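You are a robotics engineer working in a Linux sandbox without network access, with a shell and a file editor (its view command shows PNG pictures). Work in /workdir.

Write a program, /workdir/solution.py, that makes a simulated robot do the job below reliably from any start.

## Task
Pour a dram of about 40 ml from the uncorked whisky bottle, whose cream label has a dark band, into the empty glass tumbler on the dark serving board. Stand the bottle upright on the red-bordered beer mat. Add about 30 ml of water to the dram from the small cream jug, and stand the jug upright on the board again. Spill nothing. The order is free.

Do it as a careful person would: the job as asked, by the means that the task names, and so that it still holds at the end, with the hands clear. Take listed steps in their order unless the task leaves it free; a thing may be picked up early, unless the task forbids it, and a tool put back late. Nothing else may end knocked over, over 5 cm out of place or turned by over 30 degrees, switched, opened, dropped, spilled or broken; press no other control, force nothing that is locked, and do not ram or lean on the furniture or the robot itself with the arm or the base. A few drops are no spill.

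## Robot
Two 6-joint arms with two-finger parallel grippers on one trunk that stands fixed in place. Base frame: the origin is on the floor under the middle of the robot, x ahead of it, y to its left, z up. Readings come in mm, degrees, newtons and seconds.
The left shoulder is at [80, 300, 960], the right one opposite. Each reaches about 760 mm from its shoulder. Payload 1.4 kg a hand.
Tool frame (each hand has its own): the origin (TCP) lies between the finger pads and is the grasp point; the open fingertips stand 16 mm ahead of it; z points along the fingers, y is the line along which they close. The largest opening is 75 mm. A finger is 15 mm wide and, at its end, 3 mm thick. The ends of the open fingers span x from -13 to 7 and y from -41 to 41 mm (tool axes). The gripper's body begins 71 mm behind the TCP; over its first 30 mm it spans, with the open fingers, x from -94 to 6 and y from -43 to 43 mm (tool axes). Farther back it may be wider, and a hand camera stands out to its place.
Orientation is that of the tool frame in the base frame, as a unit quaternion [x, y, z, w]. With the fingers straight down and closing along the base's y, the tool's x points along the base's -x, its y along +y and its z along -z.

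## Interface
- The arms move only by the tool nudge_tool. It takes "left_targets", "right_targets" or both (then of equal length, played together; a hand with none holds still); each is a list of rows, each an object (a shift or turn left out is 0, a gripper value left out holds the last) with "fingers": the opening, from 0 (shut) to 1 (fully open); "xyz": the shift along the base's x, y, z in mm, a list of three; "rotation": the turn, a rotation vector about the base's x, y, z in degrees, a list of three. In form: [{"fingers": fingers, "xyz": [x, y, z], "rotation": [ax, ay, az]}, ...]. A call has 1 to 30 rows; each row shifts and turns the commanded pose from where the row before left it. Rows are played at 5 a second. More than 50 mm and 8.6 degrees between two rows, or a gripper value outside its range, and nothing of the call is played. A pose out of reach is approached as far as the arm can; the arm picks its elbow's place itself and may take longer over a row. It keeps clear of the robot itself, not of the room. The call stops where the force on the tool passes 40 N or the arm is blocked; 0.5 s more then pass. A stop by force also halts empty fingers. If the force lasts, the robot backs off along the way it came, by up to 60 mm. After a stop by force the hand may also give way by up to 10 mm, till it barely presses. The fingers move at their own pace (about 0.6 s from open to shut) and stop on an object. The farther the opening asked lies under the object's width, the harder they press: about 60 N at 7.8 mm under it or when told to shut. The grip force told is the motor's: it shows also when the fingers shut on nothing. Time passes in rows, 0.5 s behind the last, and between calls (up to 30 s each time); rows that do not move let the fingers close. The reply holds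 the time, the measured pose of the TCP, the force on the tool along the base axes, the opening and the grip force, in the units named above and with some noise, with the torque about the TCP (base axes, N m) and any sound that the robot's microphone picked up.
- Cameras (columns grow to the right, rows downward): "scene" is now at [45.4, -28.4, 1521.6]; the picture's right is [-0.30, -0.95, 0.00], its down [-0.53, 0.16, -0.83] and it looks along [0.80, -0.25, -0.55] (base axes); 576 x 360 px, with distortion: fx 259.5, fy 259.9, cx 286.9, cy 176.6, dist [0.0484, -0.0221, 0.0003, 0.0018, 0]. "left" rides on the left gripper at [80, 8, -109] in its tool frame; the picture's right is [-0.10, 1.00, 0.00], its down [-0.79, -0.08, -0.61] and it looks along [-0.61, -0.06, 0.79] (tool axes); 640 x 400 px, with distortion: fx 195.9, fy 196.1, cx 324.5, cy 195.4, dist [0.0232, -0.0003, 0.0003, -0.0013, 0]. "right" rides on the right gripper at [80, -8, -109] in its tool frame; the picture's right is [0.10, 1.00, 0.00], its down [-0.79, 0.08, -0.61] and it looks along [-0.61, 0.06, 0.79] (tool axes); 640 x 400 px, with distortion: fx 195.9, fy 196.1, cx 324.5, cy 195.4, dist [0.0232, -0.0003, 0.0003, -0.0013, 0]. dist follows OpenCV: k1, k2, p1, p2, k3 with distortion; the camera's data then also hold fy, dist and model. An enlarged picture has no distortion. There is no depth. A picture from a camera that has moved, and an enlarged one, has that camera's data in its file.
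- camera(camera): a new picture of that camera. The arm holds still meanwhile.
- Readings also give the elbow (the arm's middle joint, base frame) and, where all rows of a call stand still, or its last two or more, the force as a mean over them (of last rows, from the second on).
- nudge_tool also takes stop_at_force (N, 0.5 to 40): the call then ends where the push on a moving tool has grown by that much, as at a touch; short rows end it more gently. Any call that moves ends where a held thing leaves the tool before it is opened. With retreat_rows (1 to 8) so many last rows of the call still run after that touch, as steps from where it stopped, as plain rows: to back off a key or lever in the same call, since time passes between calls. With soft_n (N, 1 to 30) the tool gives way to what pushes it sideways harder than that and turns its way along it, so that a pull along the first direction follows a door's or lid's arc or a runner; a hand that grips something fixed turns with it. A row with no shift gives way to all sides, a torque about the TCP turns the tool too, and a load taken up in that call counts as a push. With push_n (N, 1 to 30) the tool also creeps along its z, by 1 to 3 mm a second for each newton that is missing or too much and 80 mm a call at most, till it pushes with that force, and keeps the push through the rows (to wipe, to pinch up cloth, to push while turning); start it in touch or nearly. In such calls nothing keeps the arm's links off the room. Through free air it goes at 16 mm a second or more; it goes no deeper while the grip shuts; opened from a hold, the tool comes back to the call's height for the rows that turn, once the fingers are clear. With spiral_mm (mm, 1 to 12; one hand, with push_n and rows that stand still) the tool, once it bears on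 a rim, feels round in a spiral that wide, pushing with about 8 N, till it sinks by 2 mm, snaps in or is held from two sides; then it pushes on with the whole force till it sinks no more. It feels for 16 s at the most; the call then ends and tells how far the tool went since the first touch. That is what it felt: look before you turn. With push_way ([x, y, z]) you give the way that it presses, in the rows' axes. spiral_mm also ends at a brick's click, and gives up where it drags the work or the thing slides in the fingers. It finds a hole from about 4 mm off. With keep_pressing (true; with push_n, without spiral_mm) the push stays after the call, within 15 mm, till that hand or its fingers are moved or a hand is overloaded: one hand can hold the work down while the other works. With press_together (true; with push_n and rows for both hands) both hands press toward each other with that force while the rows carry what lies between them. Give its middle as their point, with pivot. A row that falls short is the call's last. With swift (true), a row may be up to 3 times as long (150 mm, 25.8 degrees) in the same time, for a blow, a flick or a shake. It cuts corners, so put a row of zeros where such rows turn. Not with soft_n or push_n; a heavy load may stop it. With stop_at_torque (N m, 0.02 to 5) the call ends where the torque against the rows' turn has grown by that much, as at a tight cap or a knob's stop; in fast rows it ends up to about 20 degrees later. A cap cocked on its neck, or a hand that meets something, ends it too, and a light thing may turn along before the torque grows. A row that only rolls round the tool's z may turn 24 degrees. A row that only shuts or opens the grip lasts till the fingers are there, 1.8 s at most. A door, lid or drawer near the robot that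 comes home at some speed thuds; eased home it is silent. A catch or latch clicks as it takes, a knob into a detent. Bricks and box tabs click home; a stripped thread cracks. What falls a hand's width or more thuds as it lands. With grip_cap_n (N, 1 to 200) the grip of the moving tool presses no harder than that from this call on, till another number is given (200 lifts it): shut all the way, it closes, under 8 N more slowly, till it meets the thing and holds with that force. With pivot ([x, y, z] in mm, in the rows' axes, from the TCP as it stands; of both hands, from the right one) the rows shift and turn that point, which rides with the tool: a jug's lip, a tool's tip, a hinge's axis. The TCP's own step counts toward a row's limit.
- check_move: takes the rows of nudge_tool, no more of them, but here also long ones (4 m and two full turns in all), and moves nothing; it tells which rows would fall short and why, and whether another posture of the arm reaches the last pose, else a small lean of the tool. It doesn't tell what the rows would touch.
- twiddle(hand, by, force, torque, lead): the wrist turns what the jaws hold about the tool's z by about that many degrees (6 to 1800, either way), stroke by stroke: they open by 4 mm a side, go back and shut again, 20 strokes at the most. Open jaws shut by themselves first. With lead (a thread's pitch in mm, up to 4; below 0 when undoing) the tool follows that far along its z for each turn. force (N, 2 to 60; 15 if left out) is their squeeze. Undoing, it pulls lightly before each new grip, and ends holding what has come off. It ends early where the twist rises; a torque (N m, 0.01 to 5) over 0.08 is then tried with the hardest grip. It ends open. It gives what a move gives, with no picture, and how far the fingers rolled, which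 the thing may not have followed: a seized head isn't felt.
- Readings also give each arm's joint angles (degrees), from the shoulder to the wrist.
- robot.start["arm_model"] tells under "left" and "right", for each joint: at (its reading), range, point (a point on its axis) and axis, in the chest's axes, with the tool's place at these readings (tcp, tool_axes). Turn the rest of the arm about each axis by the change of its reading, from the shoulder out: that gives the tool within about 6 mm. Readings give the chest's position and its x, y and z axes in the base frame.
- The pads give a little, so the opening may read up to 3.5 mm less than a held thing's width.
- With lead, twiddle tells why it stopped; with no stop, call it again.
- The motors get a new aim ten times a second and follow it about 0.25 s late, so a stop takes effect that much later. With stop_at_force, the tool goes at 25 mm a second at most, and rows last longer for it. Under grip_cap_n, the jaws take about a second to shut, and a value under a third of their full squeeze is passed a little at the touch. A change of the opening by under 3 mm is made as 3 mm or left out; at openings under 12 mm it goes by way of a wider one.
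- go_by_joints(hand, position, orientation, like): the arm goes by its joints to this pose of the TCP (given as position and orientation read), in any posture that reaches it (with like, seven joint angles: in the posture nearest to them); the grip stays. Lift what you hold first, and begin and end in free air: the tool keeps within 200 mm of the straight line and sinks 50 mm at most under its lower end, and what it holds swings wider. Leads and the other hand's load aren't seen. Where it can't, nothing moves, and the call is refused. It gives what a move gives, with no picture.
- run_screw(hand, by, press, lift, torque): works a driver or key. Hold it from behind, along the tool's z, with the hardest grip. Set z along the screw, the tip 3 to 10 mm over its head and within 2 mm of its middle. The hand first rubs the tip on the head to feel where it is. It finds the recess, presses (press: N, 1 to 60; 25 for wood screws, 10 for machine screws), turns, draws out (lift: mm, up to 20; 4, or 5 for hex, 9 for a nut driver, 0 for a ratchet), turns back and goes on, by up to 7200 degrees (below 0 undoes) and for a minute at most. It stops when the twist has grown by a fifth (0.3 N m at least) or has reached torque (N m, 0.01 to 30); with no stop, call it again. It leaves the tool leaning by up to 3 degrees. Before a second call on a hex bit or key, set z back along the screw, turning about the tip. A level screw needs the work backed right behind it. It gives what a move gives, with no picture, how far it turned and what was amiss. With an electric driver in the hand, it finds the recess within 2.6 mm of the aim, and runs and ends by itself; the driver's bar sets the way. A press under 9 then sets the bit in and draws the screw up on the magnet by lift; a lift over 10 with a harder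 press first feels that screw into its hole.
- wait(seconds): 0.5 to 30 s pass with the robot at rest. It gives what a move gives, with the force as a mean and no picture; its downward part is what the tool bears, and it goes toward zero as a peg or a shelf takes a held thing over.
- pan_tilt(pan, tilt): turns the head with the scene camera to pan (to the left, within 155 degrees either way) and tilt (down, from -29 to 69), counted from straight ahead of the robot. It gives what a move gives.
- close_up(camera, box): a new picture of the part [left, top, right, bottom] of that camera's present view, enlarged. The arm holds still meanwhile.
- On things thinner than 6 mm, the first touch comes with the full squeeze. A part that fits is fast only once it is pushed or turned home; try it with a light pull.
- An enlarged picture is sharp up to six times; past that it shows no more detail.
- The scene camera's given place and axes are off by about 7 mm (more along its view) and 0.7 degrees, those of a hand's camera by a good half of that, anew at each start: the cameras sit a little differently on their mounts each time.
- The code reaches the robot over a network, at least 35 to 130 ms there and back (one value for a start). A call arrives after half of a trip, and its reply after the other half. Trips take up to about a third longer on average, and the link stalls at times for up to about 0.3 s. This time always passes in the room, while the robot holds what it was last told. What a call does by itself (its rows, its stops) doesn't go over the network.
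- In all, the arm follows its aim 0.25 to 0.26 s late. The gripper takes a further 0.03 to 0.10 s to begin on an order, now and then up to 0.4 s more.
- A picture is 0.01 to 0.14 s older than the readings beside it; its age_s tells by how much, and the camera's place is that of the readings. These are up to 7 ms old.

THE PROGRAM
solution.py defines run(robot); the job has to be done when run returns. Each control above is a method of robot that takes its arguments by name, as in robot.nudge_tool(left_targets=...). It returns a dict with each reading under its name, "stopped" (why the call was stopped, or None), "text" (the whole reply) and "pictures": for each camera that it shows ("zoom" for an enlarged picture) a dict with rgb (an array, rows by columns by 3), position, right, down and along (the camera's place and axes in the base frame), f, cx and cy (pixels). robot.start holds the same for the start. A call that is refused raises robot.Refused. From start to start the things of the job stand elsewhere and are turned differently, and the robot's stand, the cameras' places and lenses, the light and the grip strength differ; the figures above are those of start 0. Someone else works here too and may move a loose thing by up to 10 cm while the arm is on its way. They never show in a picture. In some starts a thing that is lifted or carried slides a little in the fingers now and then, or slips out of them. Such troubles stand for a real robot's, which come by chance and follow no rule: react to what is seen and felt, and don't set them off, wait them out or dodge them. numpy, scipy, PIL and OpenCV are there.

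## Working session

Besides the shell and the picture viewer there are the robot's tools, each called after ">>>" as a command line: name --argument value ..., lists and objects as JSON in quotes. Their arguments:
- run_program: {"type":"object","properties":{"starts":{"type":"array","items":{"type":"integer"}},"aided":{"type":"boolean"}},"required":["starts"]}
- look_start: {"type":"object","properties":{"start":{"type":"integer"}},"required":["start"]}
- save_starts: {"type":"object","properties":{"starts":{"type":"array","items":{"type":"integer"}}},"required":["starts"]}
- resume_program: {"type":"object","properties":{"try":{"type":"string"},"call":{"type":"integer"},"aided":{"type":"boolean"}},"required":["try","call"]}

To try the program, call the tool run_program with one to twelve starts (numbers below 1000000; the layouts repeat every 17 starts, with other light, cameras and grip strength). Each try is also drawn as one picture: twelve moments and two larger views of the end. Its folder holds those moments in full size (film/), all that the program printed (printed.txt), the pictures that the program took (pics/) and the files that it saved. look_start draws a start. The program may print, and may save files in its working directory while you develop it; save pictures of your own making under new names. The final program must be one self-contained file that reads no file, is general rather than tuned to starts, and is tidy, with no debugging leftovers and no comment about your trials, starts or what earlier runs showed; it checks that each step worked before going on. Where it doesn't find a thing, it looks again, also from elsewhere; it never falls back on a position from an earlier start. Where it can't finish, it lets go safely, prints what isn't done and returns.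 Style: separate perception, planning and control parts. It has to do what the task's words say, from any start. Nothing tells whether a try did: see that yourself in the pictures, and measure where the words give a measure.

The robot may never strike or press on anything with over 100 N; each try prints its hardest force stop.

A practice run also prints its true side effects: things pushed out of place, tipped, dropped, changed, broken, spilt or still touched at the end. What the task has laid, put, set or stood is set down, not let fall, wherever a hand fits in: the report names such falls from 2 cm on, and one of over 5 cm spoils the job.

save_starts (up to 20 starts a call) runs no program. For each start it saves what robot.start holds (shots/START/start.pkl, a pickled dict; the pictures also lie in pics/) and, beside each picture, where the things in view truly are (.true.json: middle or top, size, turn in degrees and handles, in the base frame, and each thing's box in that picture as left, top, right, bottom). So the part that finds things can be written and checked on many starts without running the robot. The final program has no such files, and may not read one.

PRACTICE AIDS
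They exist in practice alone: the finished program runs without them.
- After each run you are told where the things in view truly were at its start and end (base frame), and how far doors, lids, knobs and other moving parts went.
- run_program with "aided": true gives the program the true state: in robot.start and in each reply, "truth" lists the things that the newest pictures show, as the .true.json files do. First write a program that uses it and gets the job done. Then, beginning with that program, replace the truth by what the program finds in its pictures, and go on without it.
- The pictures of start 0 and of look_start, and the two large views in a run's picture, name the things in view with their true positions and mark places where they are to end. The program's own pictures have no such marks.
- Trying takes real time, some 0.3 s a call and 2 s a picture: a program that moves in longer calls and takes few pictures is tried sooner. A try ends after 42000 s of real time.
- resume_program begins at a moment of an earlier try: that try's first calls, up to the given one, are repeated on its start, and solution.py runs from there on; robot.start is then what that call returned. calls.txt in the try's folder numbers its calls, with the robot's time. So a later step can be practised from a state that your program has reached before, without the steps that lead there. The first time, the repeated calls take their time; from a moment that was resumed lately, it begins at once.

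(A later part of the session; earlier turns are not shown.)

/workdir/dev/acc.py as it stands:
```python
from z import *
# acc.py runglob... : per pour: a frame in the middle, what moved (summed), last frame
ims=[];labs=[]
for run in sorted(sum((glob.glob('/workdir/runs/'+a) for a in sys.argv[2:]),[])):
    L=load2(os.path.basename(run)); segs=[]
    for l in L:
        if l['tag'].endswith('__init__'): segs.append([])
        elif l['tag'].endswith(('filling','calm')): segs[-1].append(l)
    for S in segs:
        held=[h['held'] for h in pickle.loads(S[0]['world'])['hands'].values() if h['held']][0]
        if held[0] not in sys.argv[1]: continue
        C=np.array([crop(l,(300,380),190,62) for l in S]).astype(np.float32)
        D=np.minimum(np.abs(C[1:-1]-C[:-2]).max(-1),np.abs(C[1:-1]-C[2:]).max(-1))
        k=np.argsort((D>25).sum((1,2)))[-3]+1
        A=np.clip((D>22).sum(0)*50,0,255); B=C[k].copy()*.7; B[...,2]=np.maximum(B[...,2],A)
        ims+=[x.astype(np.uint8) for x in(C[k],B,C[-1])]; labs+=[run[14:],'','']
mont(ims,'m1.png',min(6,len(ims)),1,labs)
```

```bash
cd /workdir/dev; for s in 51 52 54 56 58 60 61 62 63 64 65 67; do echo "== $s"; grep -E " (take|pour|calm|TROUBLE|STOPPED|SOUND) " ../runs/020_start$s/trace.txt | grep -v "> pour" | cut -c1-150; done
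```

```text
== 51
 10   10.2 take bottle left [ 678.4   20.3 1040.7] h-26 p4 d -90  dt 1.27
 35   46.0 pour (np.float64(240.0), 0, array([42.8, 19.6, 16.3, 14.4, 14.1, 13.7, 13.3])) [ 428.6 -177.2 1047.7] h18 p22 dt 0.15
 64   73.6 calm 0.00 0.29 12
189  154.3 calm 38.25 1.48 12.00
213  191.0 take jug right [ 559.9 -275.1  999.2] h9 p50 d -122 MOVE [ 539.4 -256.   931. ] y-86 l0.0 dt 35.73
253  272.8 take jug right [ 544.1 -261.2  998.4] h-42 p40 d -43  dt 12.95
277  318.0 pour (np.float64(294.0), 16, array([58.5, 48.2, 38.1, 30.4, 26.3, 23.4, 20.1])) [ 342.8  -80.5 1080.4] h-18 p22 dt 0.32
300  343.6 calm 40.41 1.50 13.00
311  354.0 calm 40.41 1.50 13.00
399  404.3 calm 69.04 1.50 13.00
== 52
 10   10.5 take bottle left [ 587.9  122.7 1040.7] h-18 p4 d -90  dt 1.06
 33   42.0 pour (np.float64(240.0), 0, array([42.8, 19.6, 16.3, 14.4, 14.1, 13.7, 13.3])) [ 470.5 -149.5 1047.3] h6 p22 dt 0.18
 61   70.6 calm 0.00 0.36 12
196  154.6 calm 41.72 1.43 9.75
220  192.4 take jug right [ 558.3 -238.   998.4] h42 p40 d 43  dt 10.09
242  231.7 pour (np.float64(90.0), -28, array([58.5, 48.2, 38.1, 30.4, 24.7, 21. , 17.6])) [ 423.1    0.7 1081.9] h-42 p22 dt 0.23
265  254.2 calm 41.10 1.34 12.50
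276  263.4 calm 41.10 1.35 12.50
380  322.3 calm 68.29 1.35 12.50
== 54
 10   10.1 take bottle left [ 661.2  -23.2 1040.7] h-26 p4 d -90  dt 1.05
 33   40.5 pour (np.float64(258.0), 0, array([42.8, 19.6, 16.3, 14.4, 14.1, 13.7, 13.3])) [ 531.4 -174.5 1056. ] h12 p22 dt 0.12
 62   69.5 calm 0.00 0.16 12
199  142.2 calm 41.72 1.47 10.00
222  177.5 take tumbler right [ 653.4 -160.6  994.1] h-4 p28 d -0 MOVE [ 531.  -185.4  931. ] y-4 l0.0 dt 19.62
264  251.1 take jug right [ 546.1 -286.4  997.5] h18 p30 d 29  dt 2.03
284  277.5 pour (np.float64(102.0), -16, array([58.5, 48.2, 38.1, 30.4, 24.4, 19.5, 15.4])) [ 404.6  -60.9 1064.5] h-48 p22 dt 0.19
308  301.4 calm 35.40 1.38 11.50
319  310.0 calm 35.40 1.39 11.50
415  361.4 calm 61.76 1.34 11.50
443  378.0 calm 64.63 1.32 11.50
== 56
 10   10.5 take bottle left [ 702.4  114.8 1040.7] h-18 p4 d -90  dt 1.18
 29   36.5 pour (np.float64(264.0), 0, array([42.8, 19.6, 16.3, 14.4, 14.1, 13.7, 13.3])) [ 489.9  -67.9 1053.5] h24 p22 dt 0.11
 58   65.5 calm 0.00 0.40 12
183  145.2 calm 35.41 1.41 11.75
227  171.3 calm 41.08 1.41 11.75
249  205.3 take jug right [ 590.  -135.9  998.4] h55 p40 d 36 MOVE [ 594.4 -137.6  931. ] y50 l0.0 dt 21.54
291  282.8 take jug right [ 594.3 -137.   996.7] h22 p20 d 29  dt 10.47
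312  321.3 pour (np.float64(102.0), -28, array([58.5, 48.2, 38.1, 30.4, 25.5, 21.6, 18.4])) [ 459.5   75.8 1067.8] h-36 p22 dt 0.21
337  346.1 calm 41.08 1.20 12.00
348  354.7 calm 41.08 1.19 12.00
457  417.3 calm 68.98 1.43 12.00
== 58
 10    9.9 take bottle left [ 573.7   19.6 1040.7] h-26 p4 d -90  dt 1.42
 32   40.5 pour (np.float64(234.0), 0, array([42.8, 19.6, 16.3, 14.4, 14.1, 13.7, 13.3])) [ 396.6 -169.2 1054.3] h24 p22 dt 0.17
 61   68.7 calm 0.00 0.20 12
205  158.7 calm 40.36 1.34 11.50
227  191.9 take jug right [ 478.7 -276.   998.4] h-53 p40 d -43  dt 15.71
251  240.6 pour (np.float64(288.0), 0, array([58.5, 48.2, 38.1, 30.4, 24.4, 19.5, 15.4])) [ 329.9 -141.5 1062.7] h-32 p22 dt 0.33
277  271.9 calm 40.35 1.37 11.25
288  281.9 calm 39.64 1.44 11.25
385  340.3 calm 69.66 1.40 11.25
== 60
 10    9.9 take bottle left [ 506.1  138.8 1040.7] h-22 p4 d -90  dt 1.54
 28   37.6 STOPPED stopped in row 7 (left hand): the held thing left the tool; the commanded pose is now the measured one
 28   37.6 TROUBLE pick_up/grip/follow the bottle slipped out of the fingers
 38   47.3 take bottle left [ 506.5  139.9 1040.7] h-22 p4 d -90  dt 1.47
 59   73.3 pour (np.float64(294.0), 0, array([42.8, 19.6, 16.3, 14.4, 14.1, 13.7, 13.3])) [ 437.7 -127.5 1066.9] h16 p22 dt 0.18
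 87   98.6 calm 0.00 0.08 12
211  169.3 calm 33.99 1.37 11.50
256  192.1 calm 39.65 1.38 11.50
279  226.2 take jug right [ 536.1 -101.1  999.2] h52 p50 d 43 MOVE [ 542.9 -134.   931. ] y50 l0.0 dt 30.23
326  315.9 take tumbler right [570.6  14.6 994.1] h32 p28 d -0 MOVE [536.6   6.4 931. ] y32 l0.0 dt 13.43
378  395.0 take jug right [ 545.  -135.1  996.7] h21 p20 d 29  dt 2.83
396  420.2 pour (np.float64(108.0), -16, array([58.5, 48.2, 38.1, 31.3, 27.7, 24.5, 21.7])) [ 390.6  102.7 1066.1] h-36 p22 dt 0.24
419  439.7 calm 39.65 1.32 11.50
431  452.1 calm 39.65 1.34 11.50
539  505.7 calm 68.23 1.31 11.50
== 61
 10   10.4 take bottle left [ 584.    35.3 1040.7] h-30 p4 d -90  dt 1.11
 28   38.0 STOPPED stopped in row 6 (left hand): the held thing left the tool; the commanded pose is now the measured one
 28   38.0 TROUBLE pick_up/grip/follow the bottle slipped out of the fingers
 38   48.2 take bottle left [ 584.3   31.5 1040.7] h-30 p4 d -90  dt 1.15
 60   75.5 pour (np.float64(240.0), 0, array([42.8, 19.6, 16.3, 14.4, 14.1, 13.7, 13.3])) [ 500.  -145.3 1057.8] h18 p22 dt 0.17
 88  102.2 calm 0.00 0.28 12
234  179.8 calm 38.95 1.44 11.75
261  220.6 take jug right [ 593.5 -263.7  996.7] h14 p20 d 29  dt 1.95
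282  248.8 pour (np.float64(90.0), -16, array([58.5, 48.2, 38.1, 30.4, 25.3, 21.9, 19. ])) [ 483.8   -3.4 1065.6] h-42 p22 dt 0.16
305  268.8 calm 38.96 1.43 12.00
316  277.2 calm 38.96 1.45 12.00
416  327.2 calm 64.66 1.49 12.00
448  346.4 calm 68.98 1.35 12.00
== 62
 10   10.5 take bottle left [ 700.7  214.7 1040.7] h-6 p4 d -90  dt 1.25
 30   36.6 pour (np.float64(246.0), 0, array([42.8, 19.6, 16.3, 14.4, 14.1, 13.7, 13.3])) [ 482.   -41.  1053.4] h30 p22 dt 0.15
 39   47.5 STOPPED stopped in row 5 (left hand): the held thing left the tool; the commanded pose is now the measured one
 39   47.5 TROUBLE pour/travel/follow the bottle slipped out of the fingers
 50   62.5 take bottle left [ 702.3  216.5 1040.7] h-6 p4 d -90  dt 1.20
 72   90.2 pour (np.float64(246.0), 0, array([42.8, 19.6, 16.3, 14.4, 14.1, 13.7, 13.3])) [ 481.   -40.9 1053.4] h30 p22 dt 0.16
101  118.2 calm 0.00 0.43 12
233  194.7 calm 38.24 1.43 11.75
258  231.7 take jug left [ 611.4 -101.4  996.7] h-25 p20 d 122 MOVE [ 619.3 -132.5  931. ] y79 l0.0 dt 26.85
286  302.5 TROUBLE stand/travel/settle the left hand does not get to its aim
296  319.8 pour None False dt 0.00
325  369.3 take jug right [ 618.4 -101.   996.7] h-10 p20 d 122 MOVE [ 618.8 -132.4  931. ] y86 l0.0 dt 25.27
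342  422.6 STOPPED stopped in row 4 (right hand): the held thing left the tool; the commanded pose is now the measured one
342  422.6 TROUBLE pick_up/grip/settle/follow the jug slipped out of the fingers
352  432.9 take jug right [ 632.9 -103.8  996.7] h-4 p20 d 122 MOVE [ 618.8 -132.4  931. ] y86 l0.0 dt 25.20
393  512.4 take jug right [ 620.3 -129.1  996.7] h-28 p20 d 122 MOVE [ 615.6 -100.5  931. ] y94 l0.0 dt 27.32
435  592.9 take jug right [613.6 -97.6 997.5] h60 p30 d 36 MOVE [ 614.8 -100.2  931. ] y14 l0.0 dt 25.19
479  678.1 take jug left [621.1 -98.9 996.7] h-20 p20 d 29  dt 9.60
503  720.4 pour (np.float64(60.0), -28, array([58.5, 48.2, 38.1, 30.4, 27.3, 24.6, 21.4])) [ 384.2  -68.7 1078.3] h24 p22 dt 0.36
527  741.1 calm 41.07 1.45 11.50
538  751.5 calm 41.07 1.45 11.50
661  812.4 calm 68.95 1.47 11.50
683  847.3 STOPPED stopped in row 3 (left hand): the force on the tool passed its limit at 40 N (the readings are from after the 
683  847.3 TROUBLE look_round/travel/follow the left hand was stopped in row 3 (left hand): the force on the tool passed its limit at 40 N (the readin
== 63
 50   66.9 take bottle left [ 535.3  109.1 1040.7] h-22 p4 d -90  dt 0.89
 71   95.0 pour (np.float64(276.0), 0, array([42.8, 19.6, 16.3, 14.4, 14.1, 13.7, 13.3])) [ 465.3  -88.9 1082.4] h18 p22 dt 0.16
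 99  124.4 calm 0.00 0.14 12
225  209.3 calm 34.72 1.43 12.25
265  233.9 calm 39.67 1.43 12.25
288  269.8 take jug left [ 556.7 -184.1  996.7] h-31 p20 d 137 MOVE [ 551.1 -148.7  931. ] y94 l0.0 dt 25.65
331  356.7 take tumbler left [ 683.   -29.4 1000.3] h-32 p20 d -0 MOVE [532.5 -42.1 931. ] y-32 l0.0 dt 16.22
368  424.4 take jug right [ 552.2 -145.8  998.4] h50 p40 d 43  dt 2.75
389  456.0 pour (np.float64(120.0), -28, array([58.5, 48.2, 38.1, 30.4, 24.4, 20.7, 17.3])) [ 406.8   87.1 1061.3] h-48 p22 dt 0.23
412  477.4 calm 41.08 1.43 12.00
423  486.9 calm 41.08 1.43 12.00
501  543.8 calm 58.20 1.30 12.00
551  570.7 calm 70.43 1.39 12.00
== 64
 10   10.3 take bottle left [ 544.7  180.3 1040.7] h-14 p4 d -90  dt 1.29
 29   34.0 pour (np.float64(252.0), 0, array([42.8, 19.6, 16.3, 14.4, 14.1, 13.7, 13.3])) [ 455.3  -24.4 1052.9] h18 p22 dt 0.15
 57   60.3 calm 0.00 0.27 12
185  134.6 calm 43.83 1.48 9.50
212  174.4 take jug right [561.5 -84.7 999.2] h53 p50 d 43 MOVE [565.9 -85.3 931. ] y58 l0.0 dt 27.66
254  256.8 take jug right [572.9 -85.9 996.7] h28 p20 d 29  dt 2.46
273  283.2 pour (np.float64(102.0), -28, array([58.5, 48.2, 38.1, 30.4, 24.9, 21.2, 17.9])) [ 440.9  110.4 1064.1] h-36 p22 dt 0.20
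298  305.5 calm 41.80 1.47 12.25
309  313.7 calm 41.09 1.48 12.25
427  371.7 calm 69.72 1.44 12.25
== 65
 10   10.4 take bottle left [ 655.9  137.2 1040.7] h-14 p4 d -90  dt 0.56
 32   38.3 pour (np.float64(264.0), 0, array([42.8, 19.6, 16.3, 14.4, 14.1, 13.7, 13.3])) [ 563.   -59.1 1052.2] h18 p22 dt 0.16
 62   66.6 calm 0.00 0.14 12
190  139.7 calm 41.73 1.47 10.25
212  174.7 take jug right [ 623.5 -164.7  998.4] h50 p40 d 43 MOVE [ 628.2 -172.8  931. ] y50 l0.0 dt 16.19
253  244.2 take tumbler right [ 700.1  -25.6 1000.3] h24 p20 d -0 MOVE [607.6 -34.3 931. ] y24 l0.0 dt 10.70
290  302.6 take jug right [ 631.1 -168.1  996.7] h23 p20 d 29  dt 2.06
315  336.9 pour (np.float64(114.0), -28, array([58.5, 48.2, 38.1, 30.4, 24.5, 21.7, 18.5])) [ 455.2   45.  1066.3] h-30 p22 dt 0.12
339  358.1 calm 36.81 1.28 11.25
350  367.0 calm 37.52 1.29 11.25
442  413.3 calm 59.60 1.35 11.25
485  434.2 calm 66.06 1.42 11.25
== 67
 10   10.4 take bottle left [ 608.4  140.7 1040.7] h-18 p4 d -90  dt 1.32
 30   38.1 pour (np.float64(246.0), 0, array([42.8, 19.6, 16.3, 14.4, 14.1, 13.7, 13.3])) [ 448.7  -70.4 1048.6] h30 p22 dt 0.10
 59   65.7 calm 0.00 0.31 12
185  144.4 calm 33.31 1.43 12.50
230  169.6 calm 39.68 1.43 12.50
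252  202.9 take jug right [ 635.9 -185.8  997.5] h-23 p30 d -151 MOVE [ 567.2 -151.7  931. ] y-130 l0.0 dt 33.28
289  282.4 take jug right [ 567.4 -156.2  998.4] h-2 p40 d -122 MOVE [ 565.9 -119.8  931. ] y-65 l0.0 dt 31.47
334  372.8 take jug right [ 574.8 -122.9  998.4] h-28 p40 d -36 MOVE [ 565.5 -119.8  931. ] y-43 l0.0 dt 24.62
387  466.0 take jug left [ 567.4 -121.1  996.7] h-15 p20 d -29  dt 2.43
405  493.9 pour (np.float64(246.0), 28, array([58.5, 48.2, 38.1, 30.4, 25.7, 22.3, 19. ])) [ 435.9 -209.2 1073.6] h28 p22 dt 0.25
429  518.6 calm 43.20 1.17 11.50
440  527.0 calm 43.20 1.20 11.50
560  594.1 calm 71.12 1.13 11.50
```

```bash
cd /workdir/dev; cat z.py; python3 acc.py jb 020_start56 020_start62 020_start64
```

```text
from v import *
# z.py run cols scale n...   upright crops round the tumbler
def crop(l,size=(300,420),span=150,zc=65,gamma=.75):
    v=view(l); T=l['things']['tumbler']; c=carry(T,zc*UP); a=unit(c-v.eye); r=unit(np.cross(a,UP)); d=np.cross(a,r)
    k=span/size[1]; u,w=np.meshgrid((np.arange(size[0])-size[0]/2)*k,(np.arange(size[1])-size[1]/2)*k)
    P=c+u[...,None]*r+w[...,None]*d
    im=cv2.remap(v.rgb,v.project(P).astype(np.float32),None,cv2.INTER_CUBIC)
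    return ((im[...,::-1]/255.)**gamma*255).astype(np.uint8)
if __name__=='__main__':
    L=load2(sys.argv[1]); cols=int(sys.argv[2]); W,H,span,zc=[int(x) for x in sys.argv[3].split(',')]
    def ok(l,p):
        if '-' in p: a,b=p.split('-'); return int(a)<=l['n']<=int(b)
        return p==str(l['n'])
    sel=[l for l in L if any(ok(l,p) for p in sys.argv[4:])]
    mont([crop(l,(W,H),span,zc) for l in sel],'m1.png',cols,1,[f"{l['n']} {l['t']:.1f}" for l in sel])
```

View /workdir/dev/m1.png

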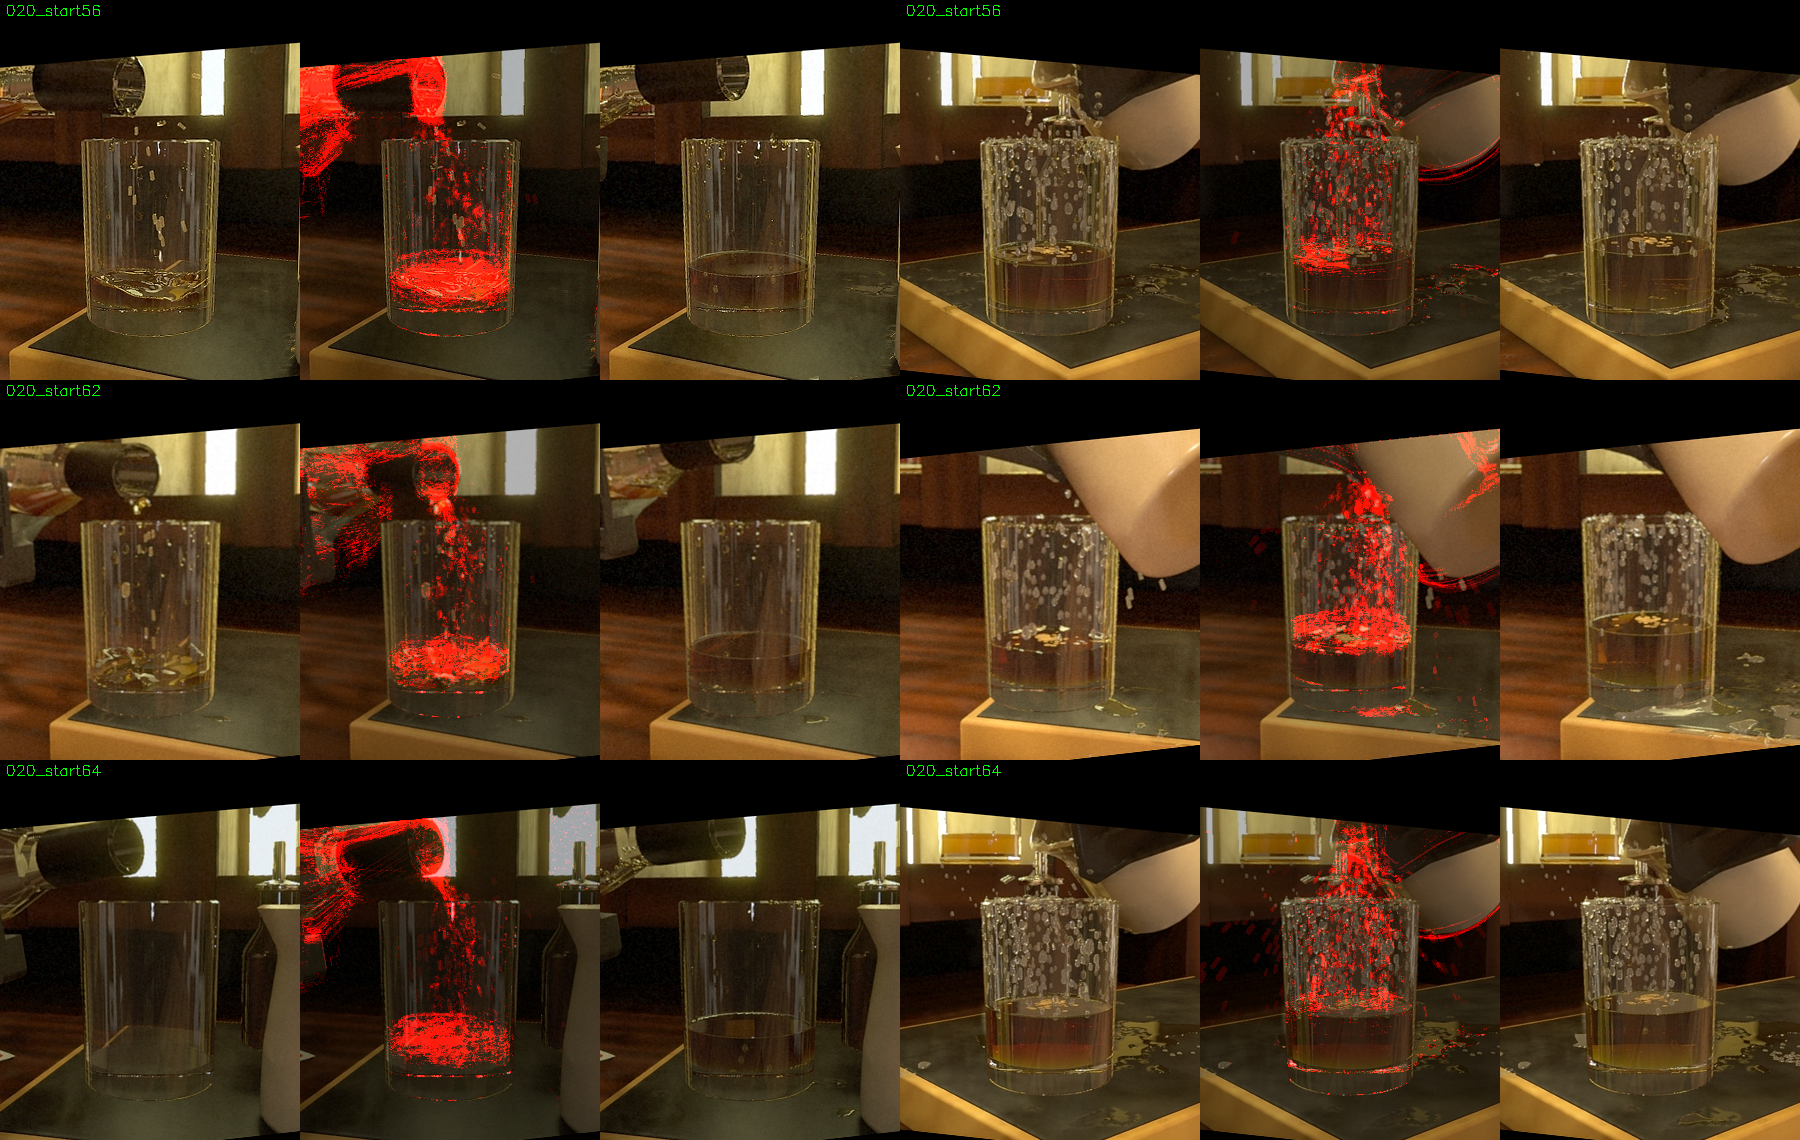

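```bash
cd /workdir/dev; python3 acc.py j 020_start5[1248] 020_start6[01357] 019_start19
```

```text
(no output)
```

View /workdir/dev/m1.png

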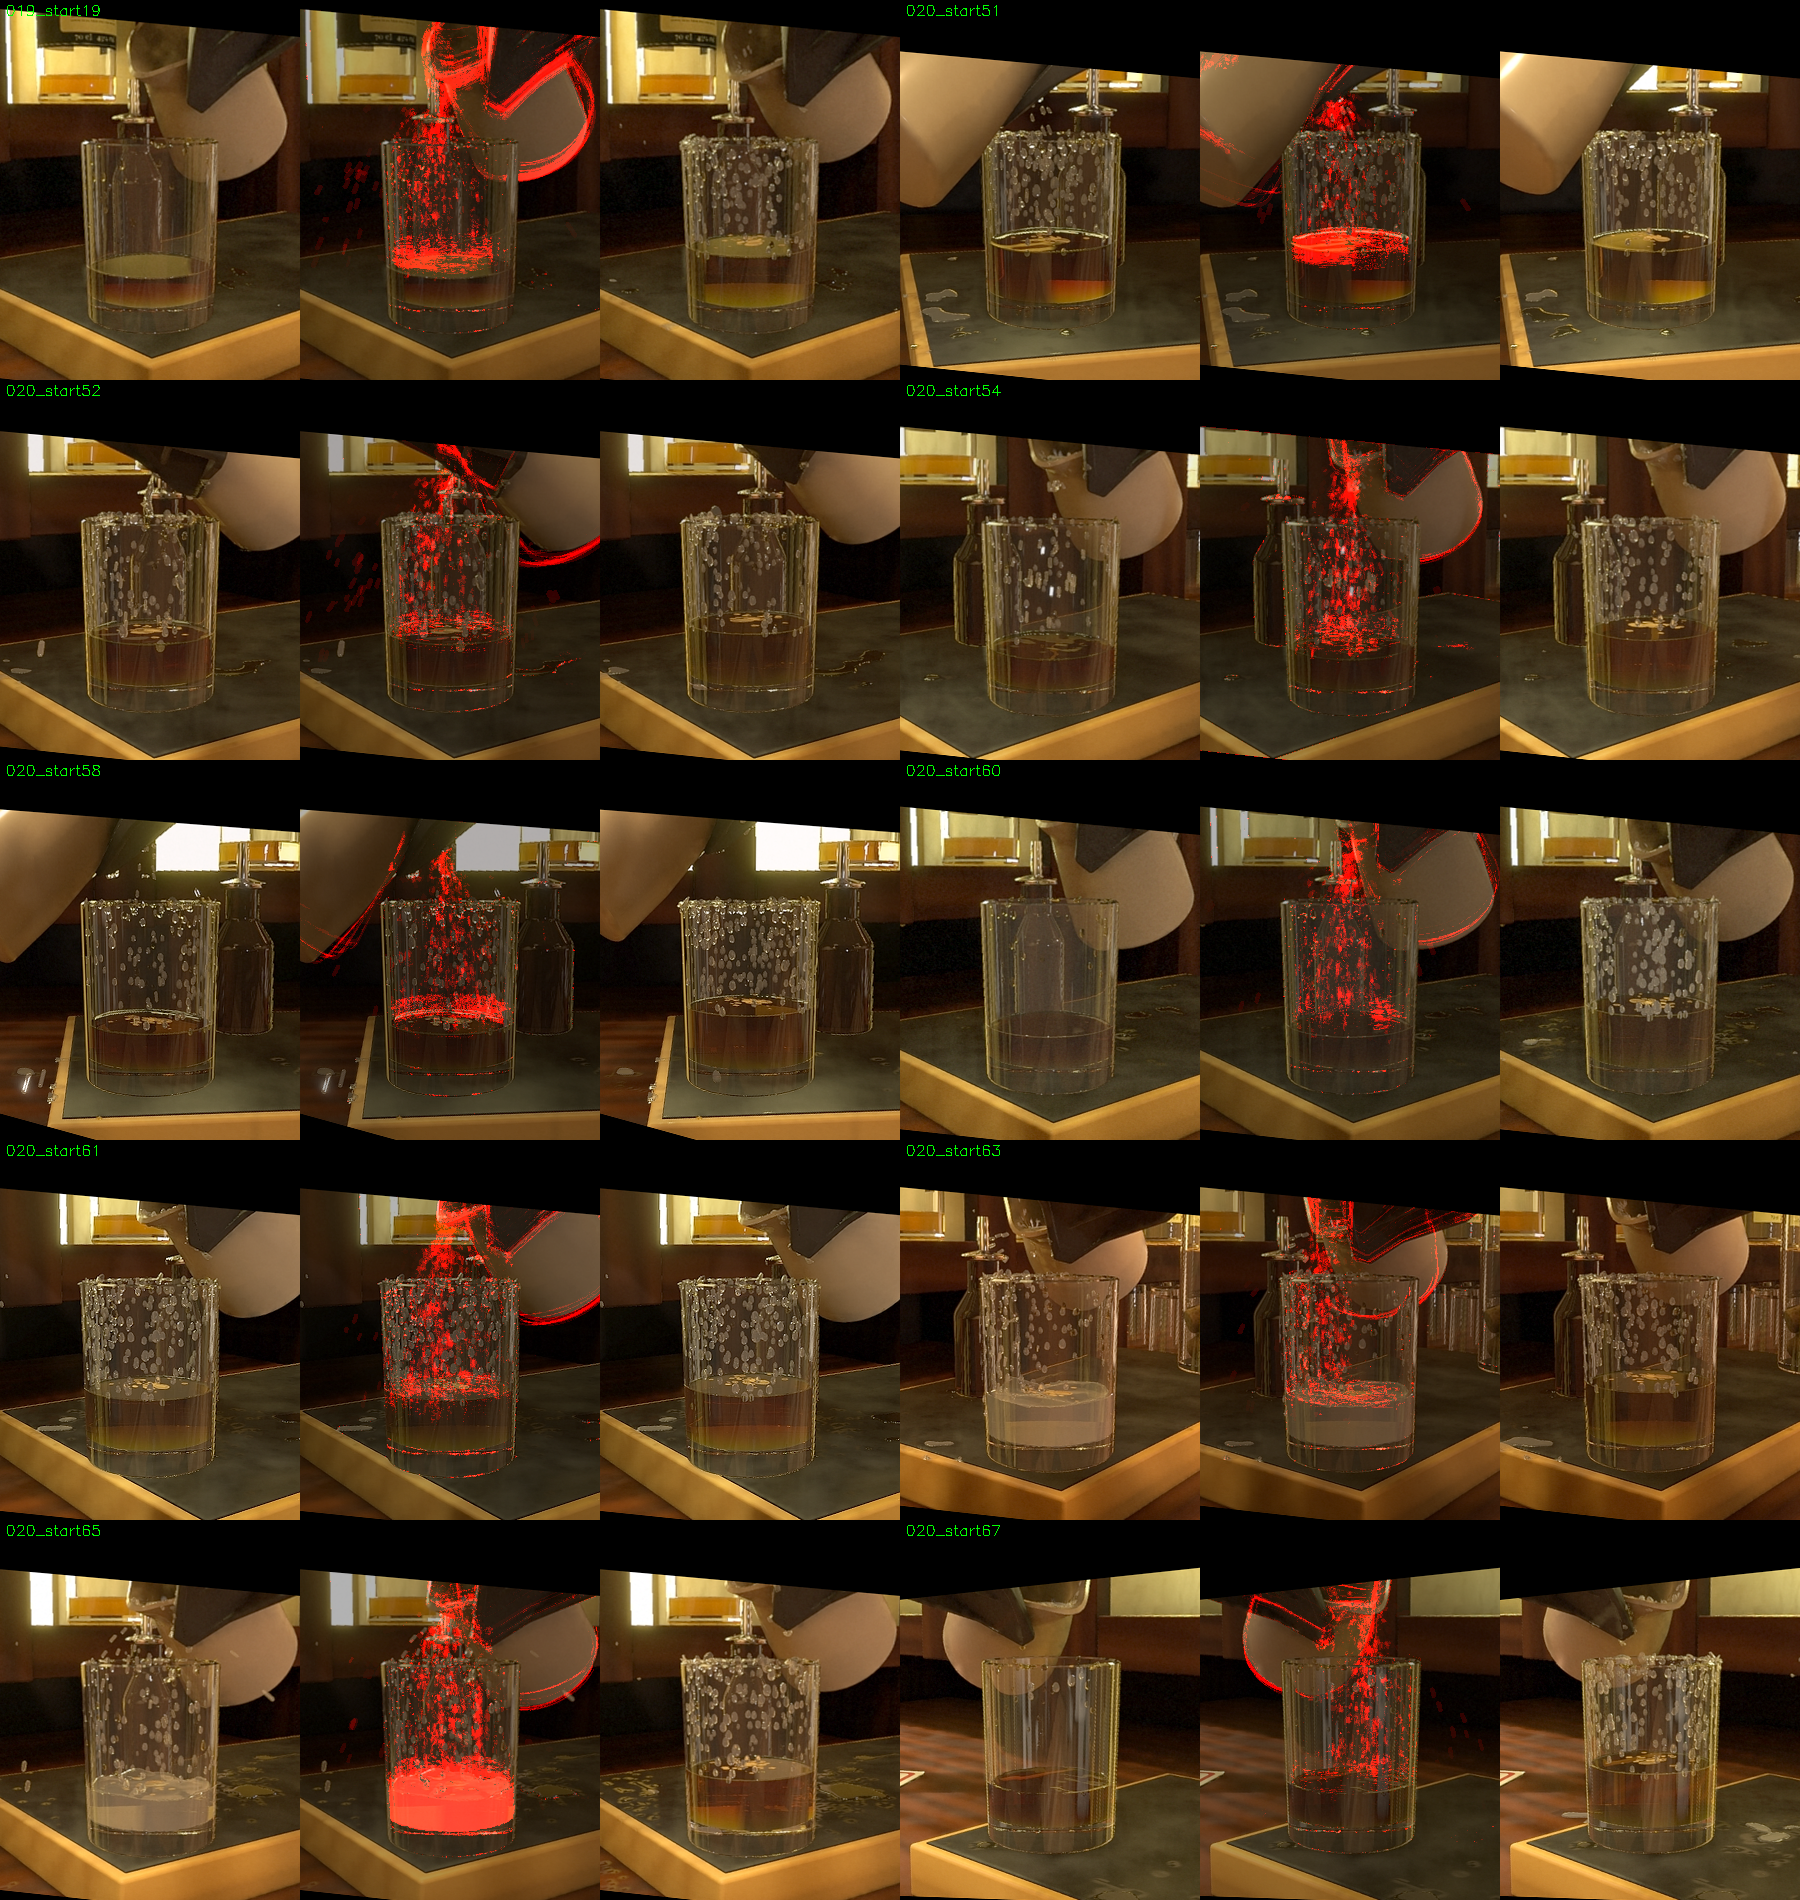

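```bash
cd /workdir/dev; grep -E " (tilt|fill) " ../runs/020_start64/trace.txt | awk '$1>309' | awk '{ if ($3=="tilt") printf "\n%s %s T%s/%s ", $1,$2,$4,$6; else printf "[%s %s] ", $5,$10 }' | head -60; python3 z.py 020_start64 5 380,380,120,95 372-392
```

```text
311 315.1 T31.20/30.95 
313 316.3 T32.40/32.05 
315 317.6 T33.60/33.48 
317 318.9 T34.80/34.84 [42.51 0.00] [41.09 0.00] 
320 320.2 T35.52/35.27 [41.09 0.00] [41.09 0.00] [41.09 0.00] 
324 321.7 T36.24/35.89 [41.09 0.00] [41.09 0.00] [41.09 0.00] 
328 323.1 T36.96/37.01 [41.09 0.00] [41.09 0.00] [41.09 0.00] 
332 324.6 T37.68/37.60 
334 325.8 T38.88/38.97 
341 331.1 T40.08/40.10 
343 332.4 T41.28/41.24 
345 333.6 T42.48/42.30 
347 334.9 T43.68/43.45 
349 336.2 T44.88/45.00 
351 337.4 T46.08/46.15 
353 338.7 T47.28/47.37 
360 345.3 T48.48/48.43 
362 346.6 T49.68/49.60 [43.22 0.00] [43.22 0.00] 
365 348.0 T50.40/50.40 [44.65 0.30] [44.65 0.40] [44.65 0.44] 
369 349.5 T51.12/51.18 [46.07 0.65] [45.36 0.62] [46.07 0.68] 
373 350.9 T51.84/51.88 [46.78 0.71] [46.78 0.72] [47.49 0.77] 
377 352.3 T52.56/52.21 [48.92 0.80] [48.92 0.86] [48.92 0.89] 
381 353.8 T53.28/53.23 [49.63 0.87] [50.35 0.92] [50.35 0.94] 
385 355.2 T54.00/53.70 [51.77 0.95] [51.77 0.97] [52.49 1.03] 
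389 356.6 T54.72/54.53 [54.63 1.08] [55.35 1.23] [54.63 1.25] 
393 358.1 T55.44/55.32 [56.78 1.44] [58.21 1.58] [57.50 1.60] 
397 359.6 T56.16/56.17 [59.65 1.59] [60.36 1.66] [60.36 1.68] 
401 361.0 T56.88/57.10 [63.96 1.70] [62.52 1.69] [63.24 1.72] 
405 362.5 T57.60/57.40 [64.67 1.59] [64.67 1.56] [65.39 1.58] 
409 363.9 T58.32/57.87 [67.55 1.46] [66.83 1.44] [67.55 1.47] 
413 365.4 T59.04/58.83 [69.72 1.28] [70.44 1.40] [70.44 1.45] [71.16 1.52] [71.16 1.55] 
419 366.8 T52.04/52.69 
428 374.2 T30/30.35 
```

View /workdir/dev/m1.png

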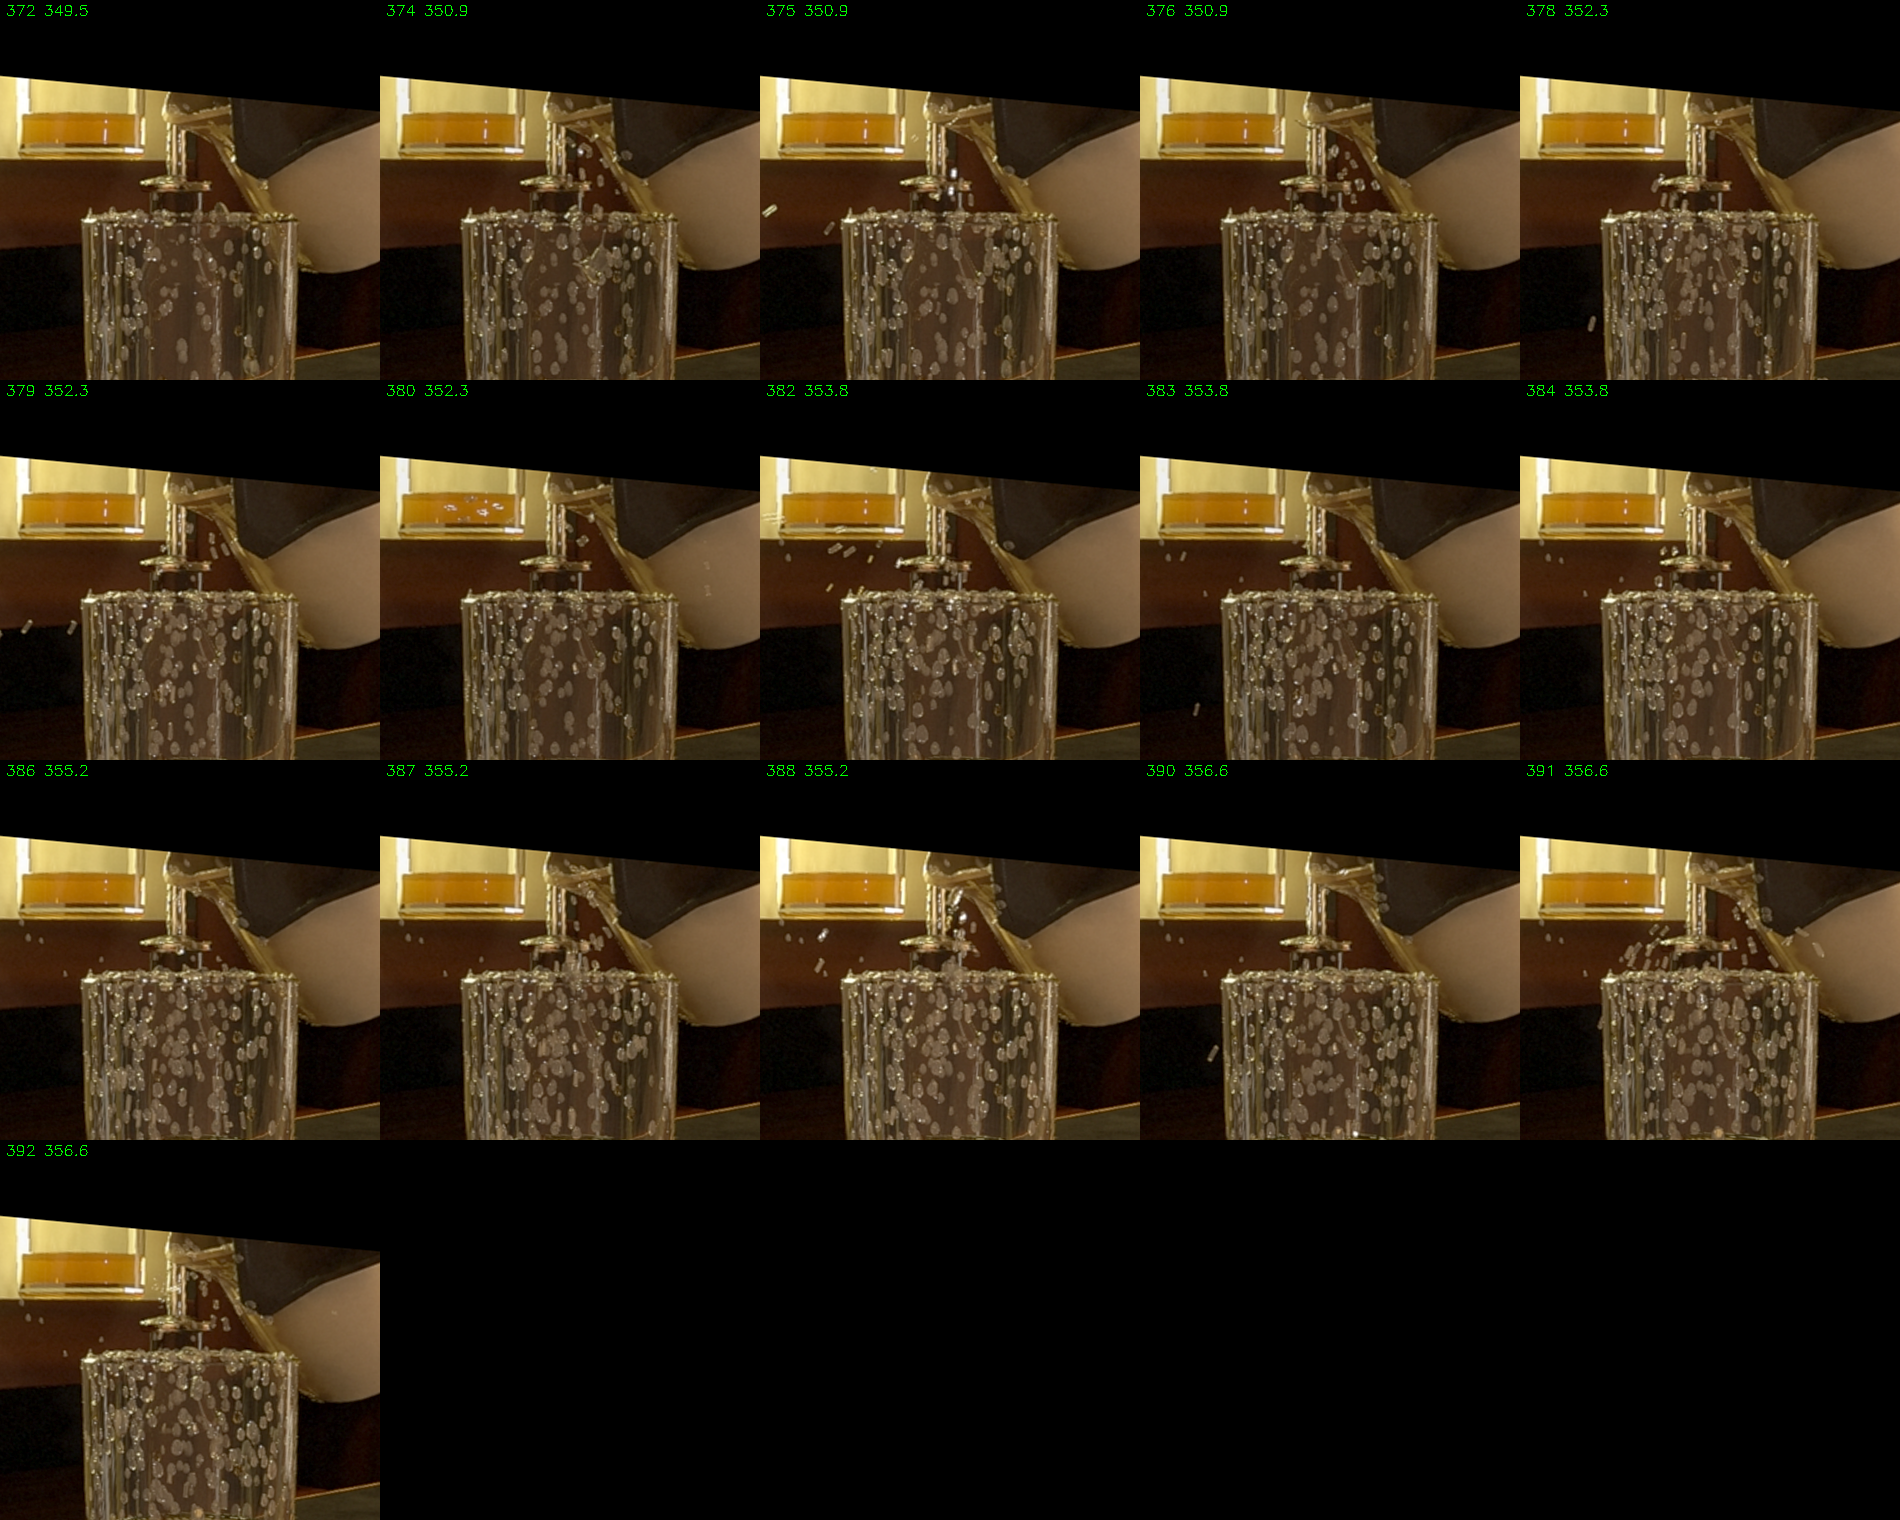

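```bash
cd /workdir/dev; for r in ../runs/01[3-9]* ../runs/020*; do echo -n "$r "; [ -f $r/trace.txt ] && grep -E " (fill|pour) " $r/trace.txt | awk '{ if ($3=="fill") { if ($10>m) m=$10 } else if ($3=="pour") {printf "%s | ", m; m=0} } END {print m}' ; done 2>&1 | head -40; grep -E " (tilt|fill) " ../runs/020_start58/trace.txt | awk '$1>330' | awk '{ if ($3=="tilt") printf "\n%s %s T%s/%s ", $1,$2,$4,$6; else printf "[%s %s] ", $5,$10 }' | head -60; python3 z.py 020_start58 5 380,300,95,95 350-369
```

```text
../runs/013_start5  | 0
../runs/014_start2  | 0 | 0
../runs/014_start4  | 0 | 0
../runs/014_start5  | 0 | 0
../runs/015_start1 
../runs/015_start4 
../runs/015_start9 
../runs/016_start4 
../runs/017_start4  | 5.74 | 1.93
../runs/018_start4  | 4.03
../runs/019_start19  | 7.97 | 6.39
../runs/019_start23  | 4.28 | 8.70
../runs/019_start25  | 8.03 | 4.64
../runs/019_start29  | 3.49 | 0 | 0 | 0 | 0 | 0 | 0 | 0 | 0 | 0 | 0
../runs/020_start51  | 3.00 | 1.63
../runs/020_start52  | 2.98 | 1.96
../runs/020_start54  | 3.58 | 2.49
../runs/020_start56  | 3.08 | 1.66
../runs/020_start58  | 2.89 | 1.65
../runs/020_start60  | 4.81 | 2.88
../runs/020_start61  | 3.47 | 2.38
../runs/020_start62  | 0 | 3.93 | 0 | 4.02
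../runs/020_start63  | 2.82 | 5.04
../runs/020_start64  | 4.35 | 1.72
../runs/020_start65  | 2.76 | 2.95
../runs/020_start67  | 3.66 | 1.86

332 314.2 T49.92/49.94 
334 315.6 T51.12/51.04 [41.77 0.00] [41.77 0.00] [42.48 0.03] 
338 317.4 T51.84/51.58 [43.90 0.48] [43.90 0.61] [44.61 0.75] 
342 319.1 T52.56/52.63 [46.03 0.93] [45.32 0.90] [46.74 1.00] 
346 320.9 T53.28/53.27 [48.17 0.91] [48.17 0.98] [48.88 1.06] 
350 322.7 T54.00/53.85 [50.30 0.99] [50.30 1.03] [51.02 1.09] 
354 324.5 T54.72/55.05 [53.16 1.04] [53.87 1.20] [53.87 1.27] 
358 326.3 T55.44/55.34 [56.73 1.38] [56.73 1.47] [56.73 1.49] 
362 328.1 T56.16/56.23 [60.31 1.46] [59.60 1.49] [61.03 1.61] 
366 329.8 T56.88/56.99 [63.18 1.49] [63.18 1.57] [63.90 1.64] 
370 331.6 T57.60/57.59 [65.34 1.22] [66.78 1.41] [67.50 1.54] 
374 333.4 T58.32/58.69 [70.38 1.53] [70.38 1.65] 
377 334.8 T51.32/51.47 
386 343.1 T30/29.88 
```

View /workdir/dev/m1.png

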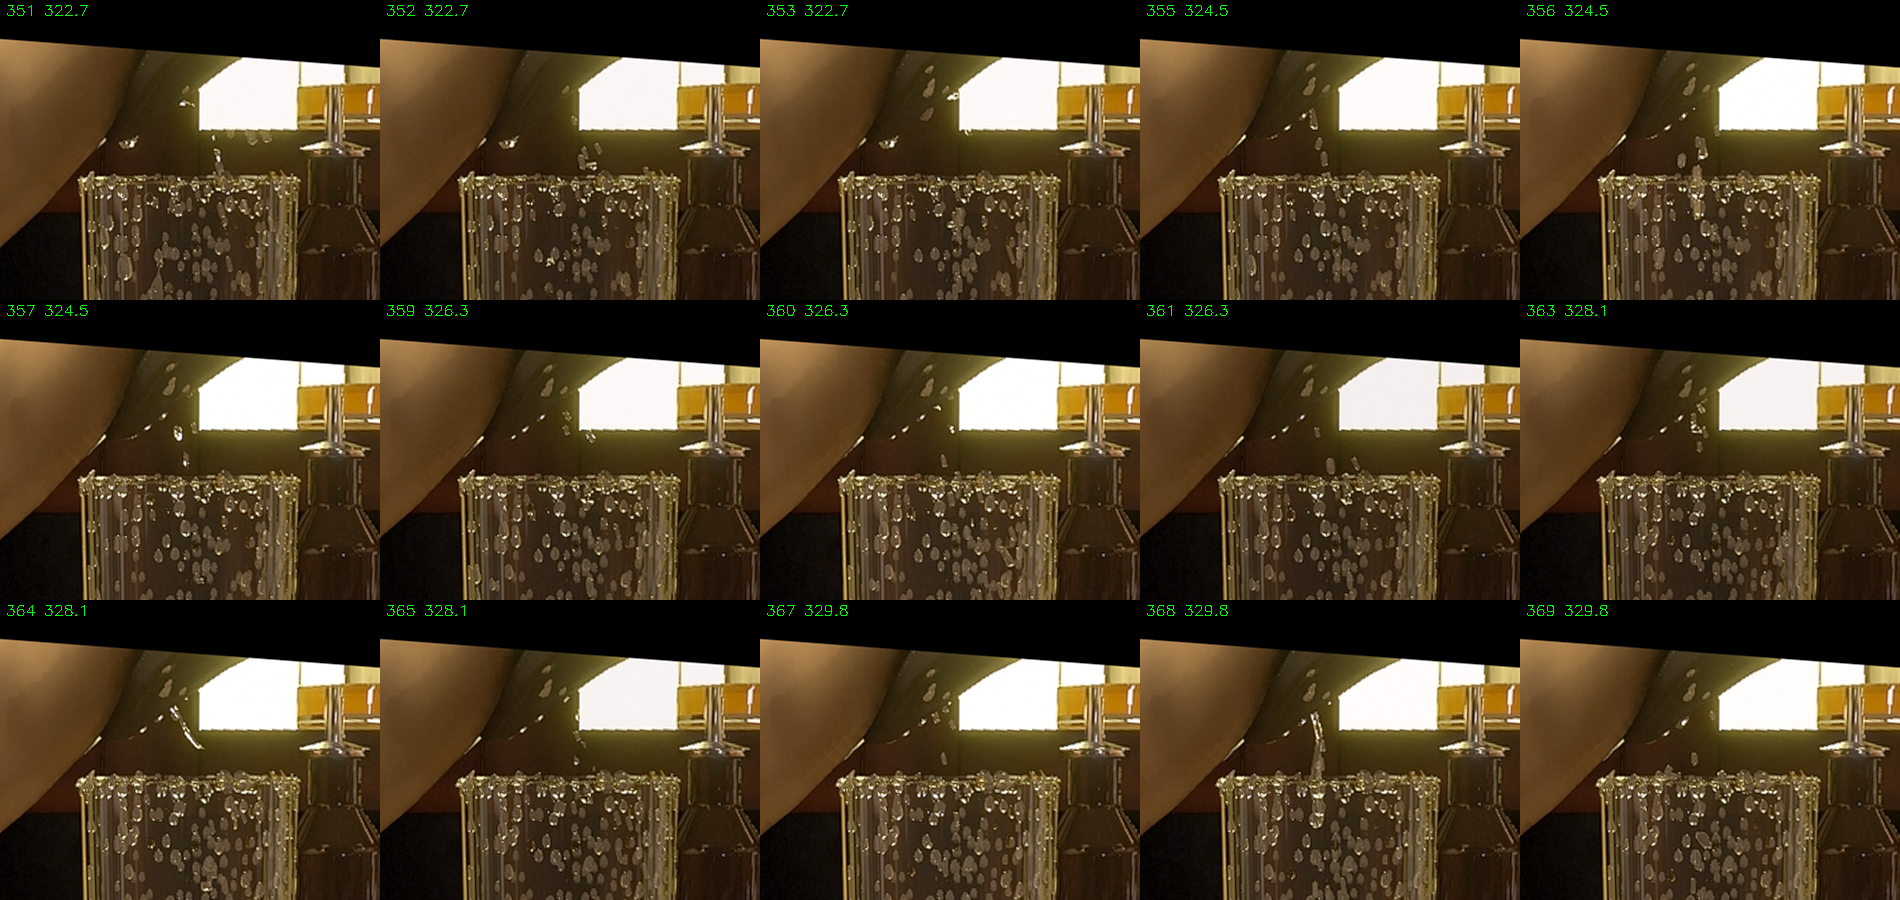

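>>> save_starts --starts '[24,41,75,92,109,126,27,44,78,95,112,129]'

```text
shots/24: start.pkl, 
shots/41: start.pkl, 
shots/75: start.pkl, 
shots/92: start.pkl, 
shots/109: start.pkl, 
shots/126: start.pkl, 
shots/27: start.pkl, 
shots/44: start.pkl, 
shots/78: start.pkl, 
shots/95: start.pkl, 
shots/112: start.pkl, 
shots/129: start.pkl, 
```

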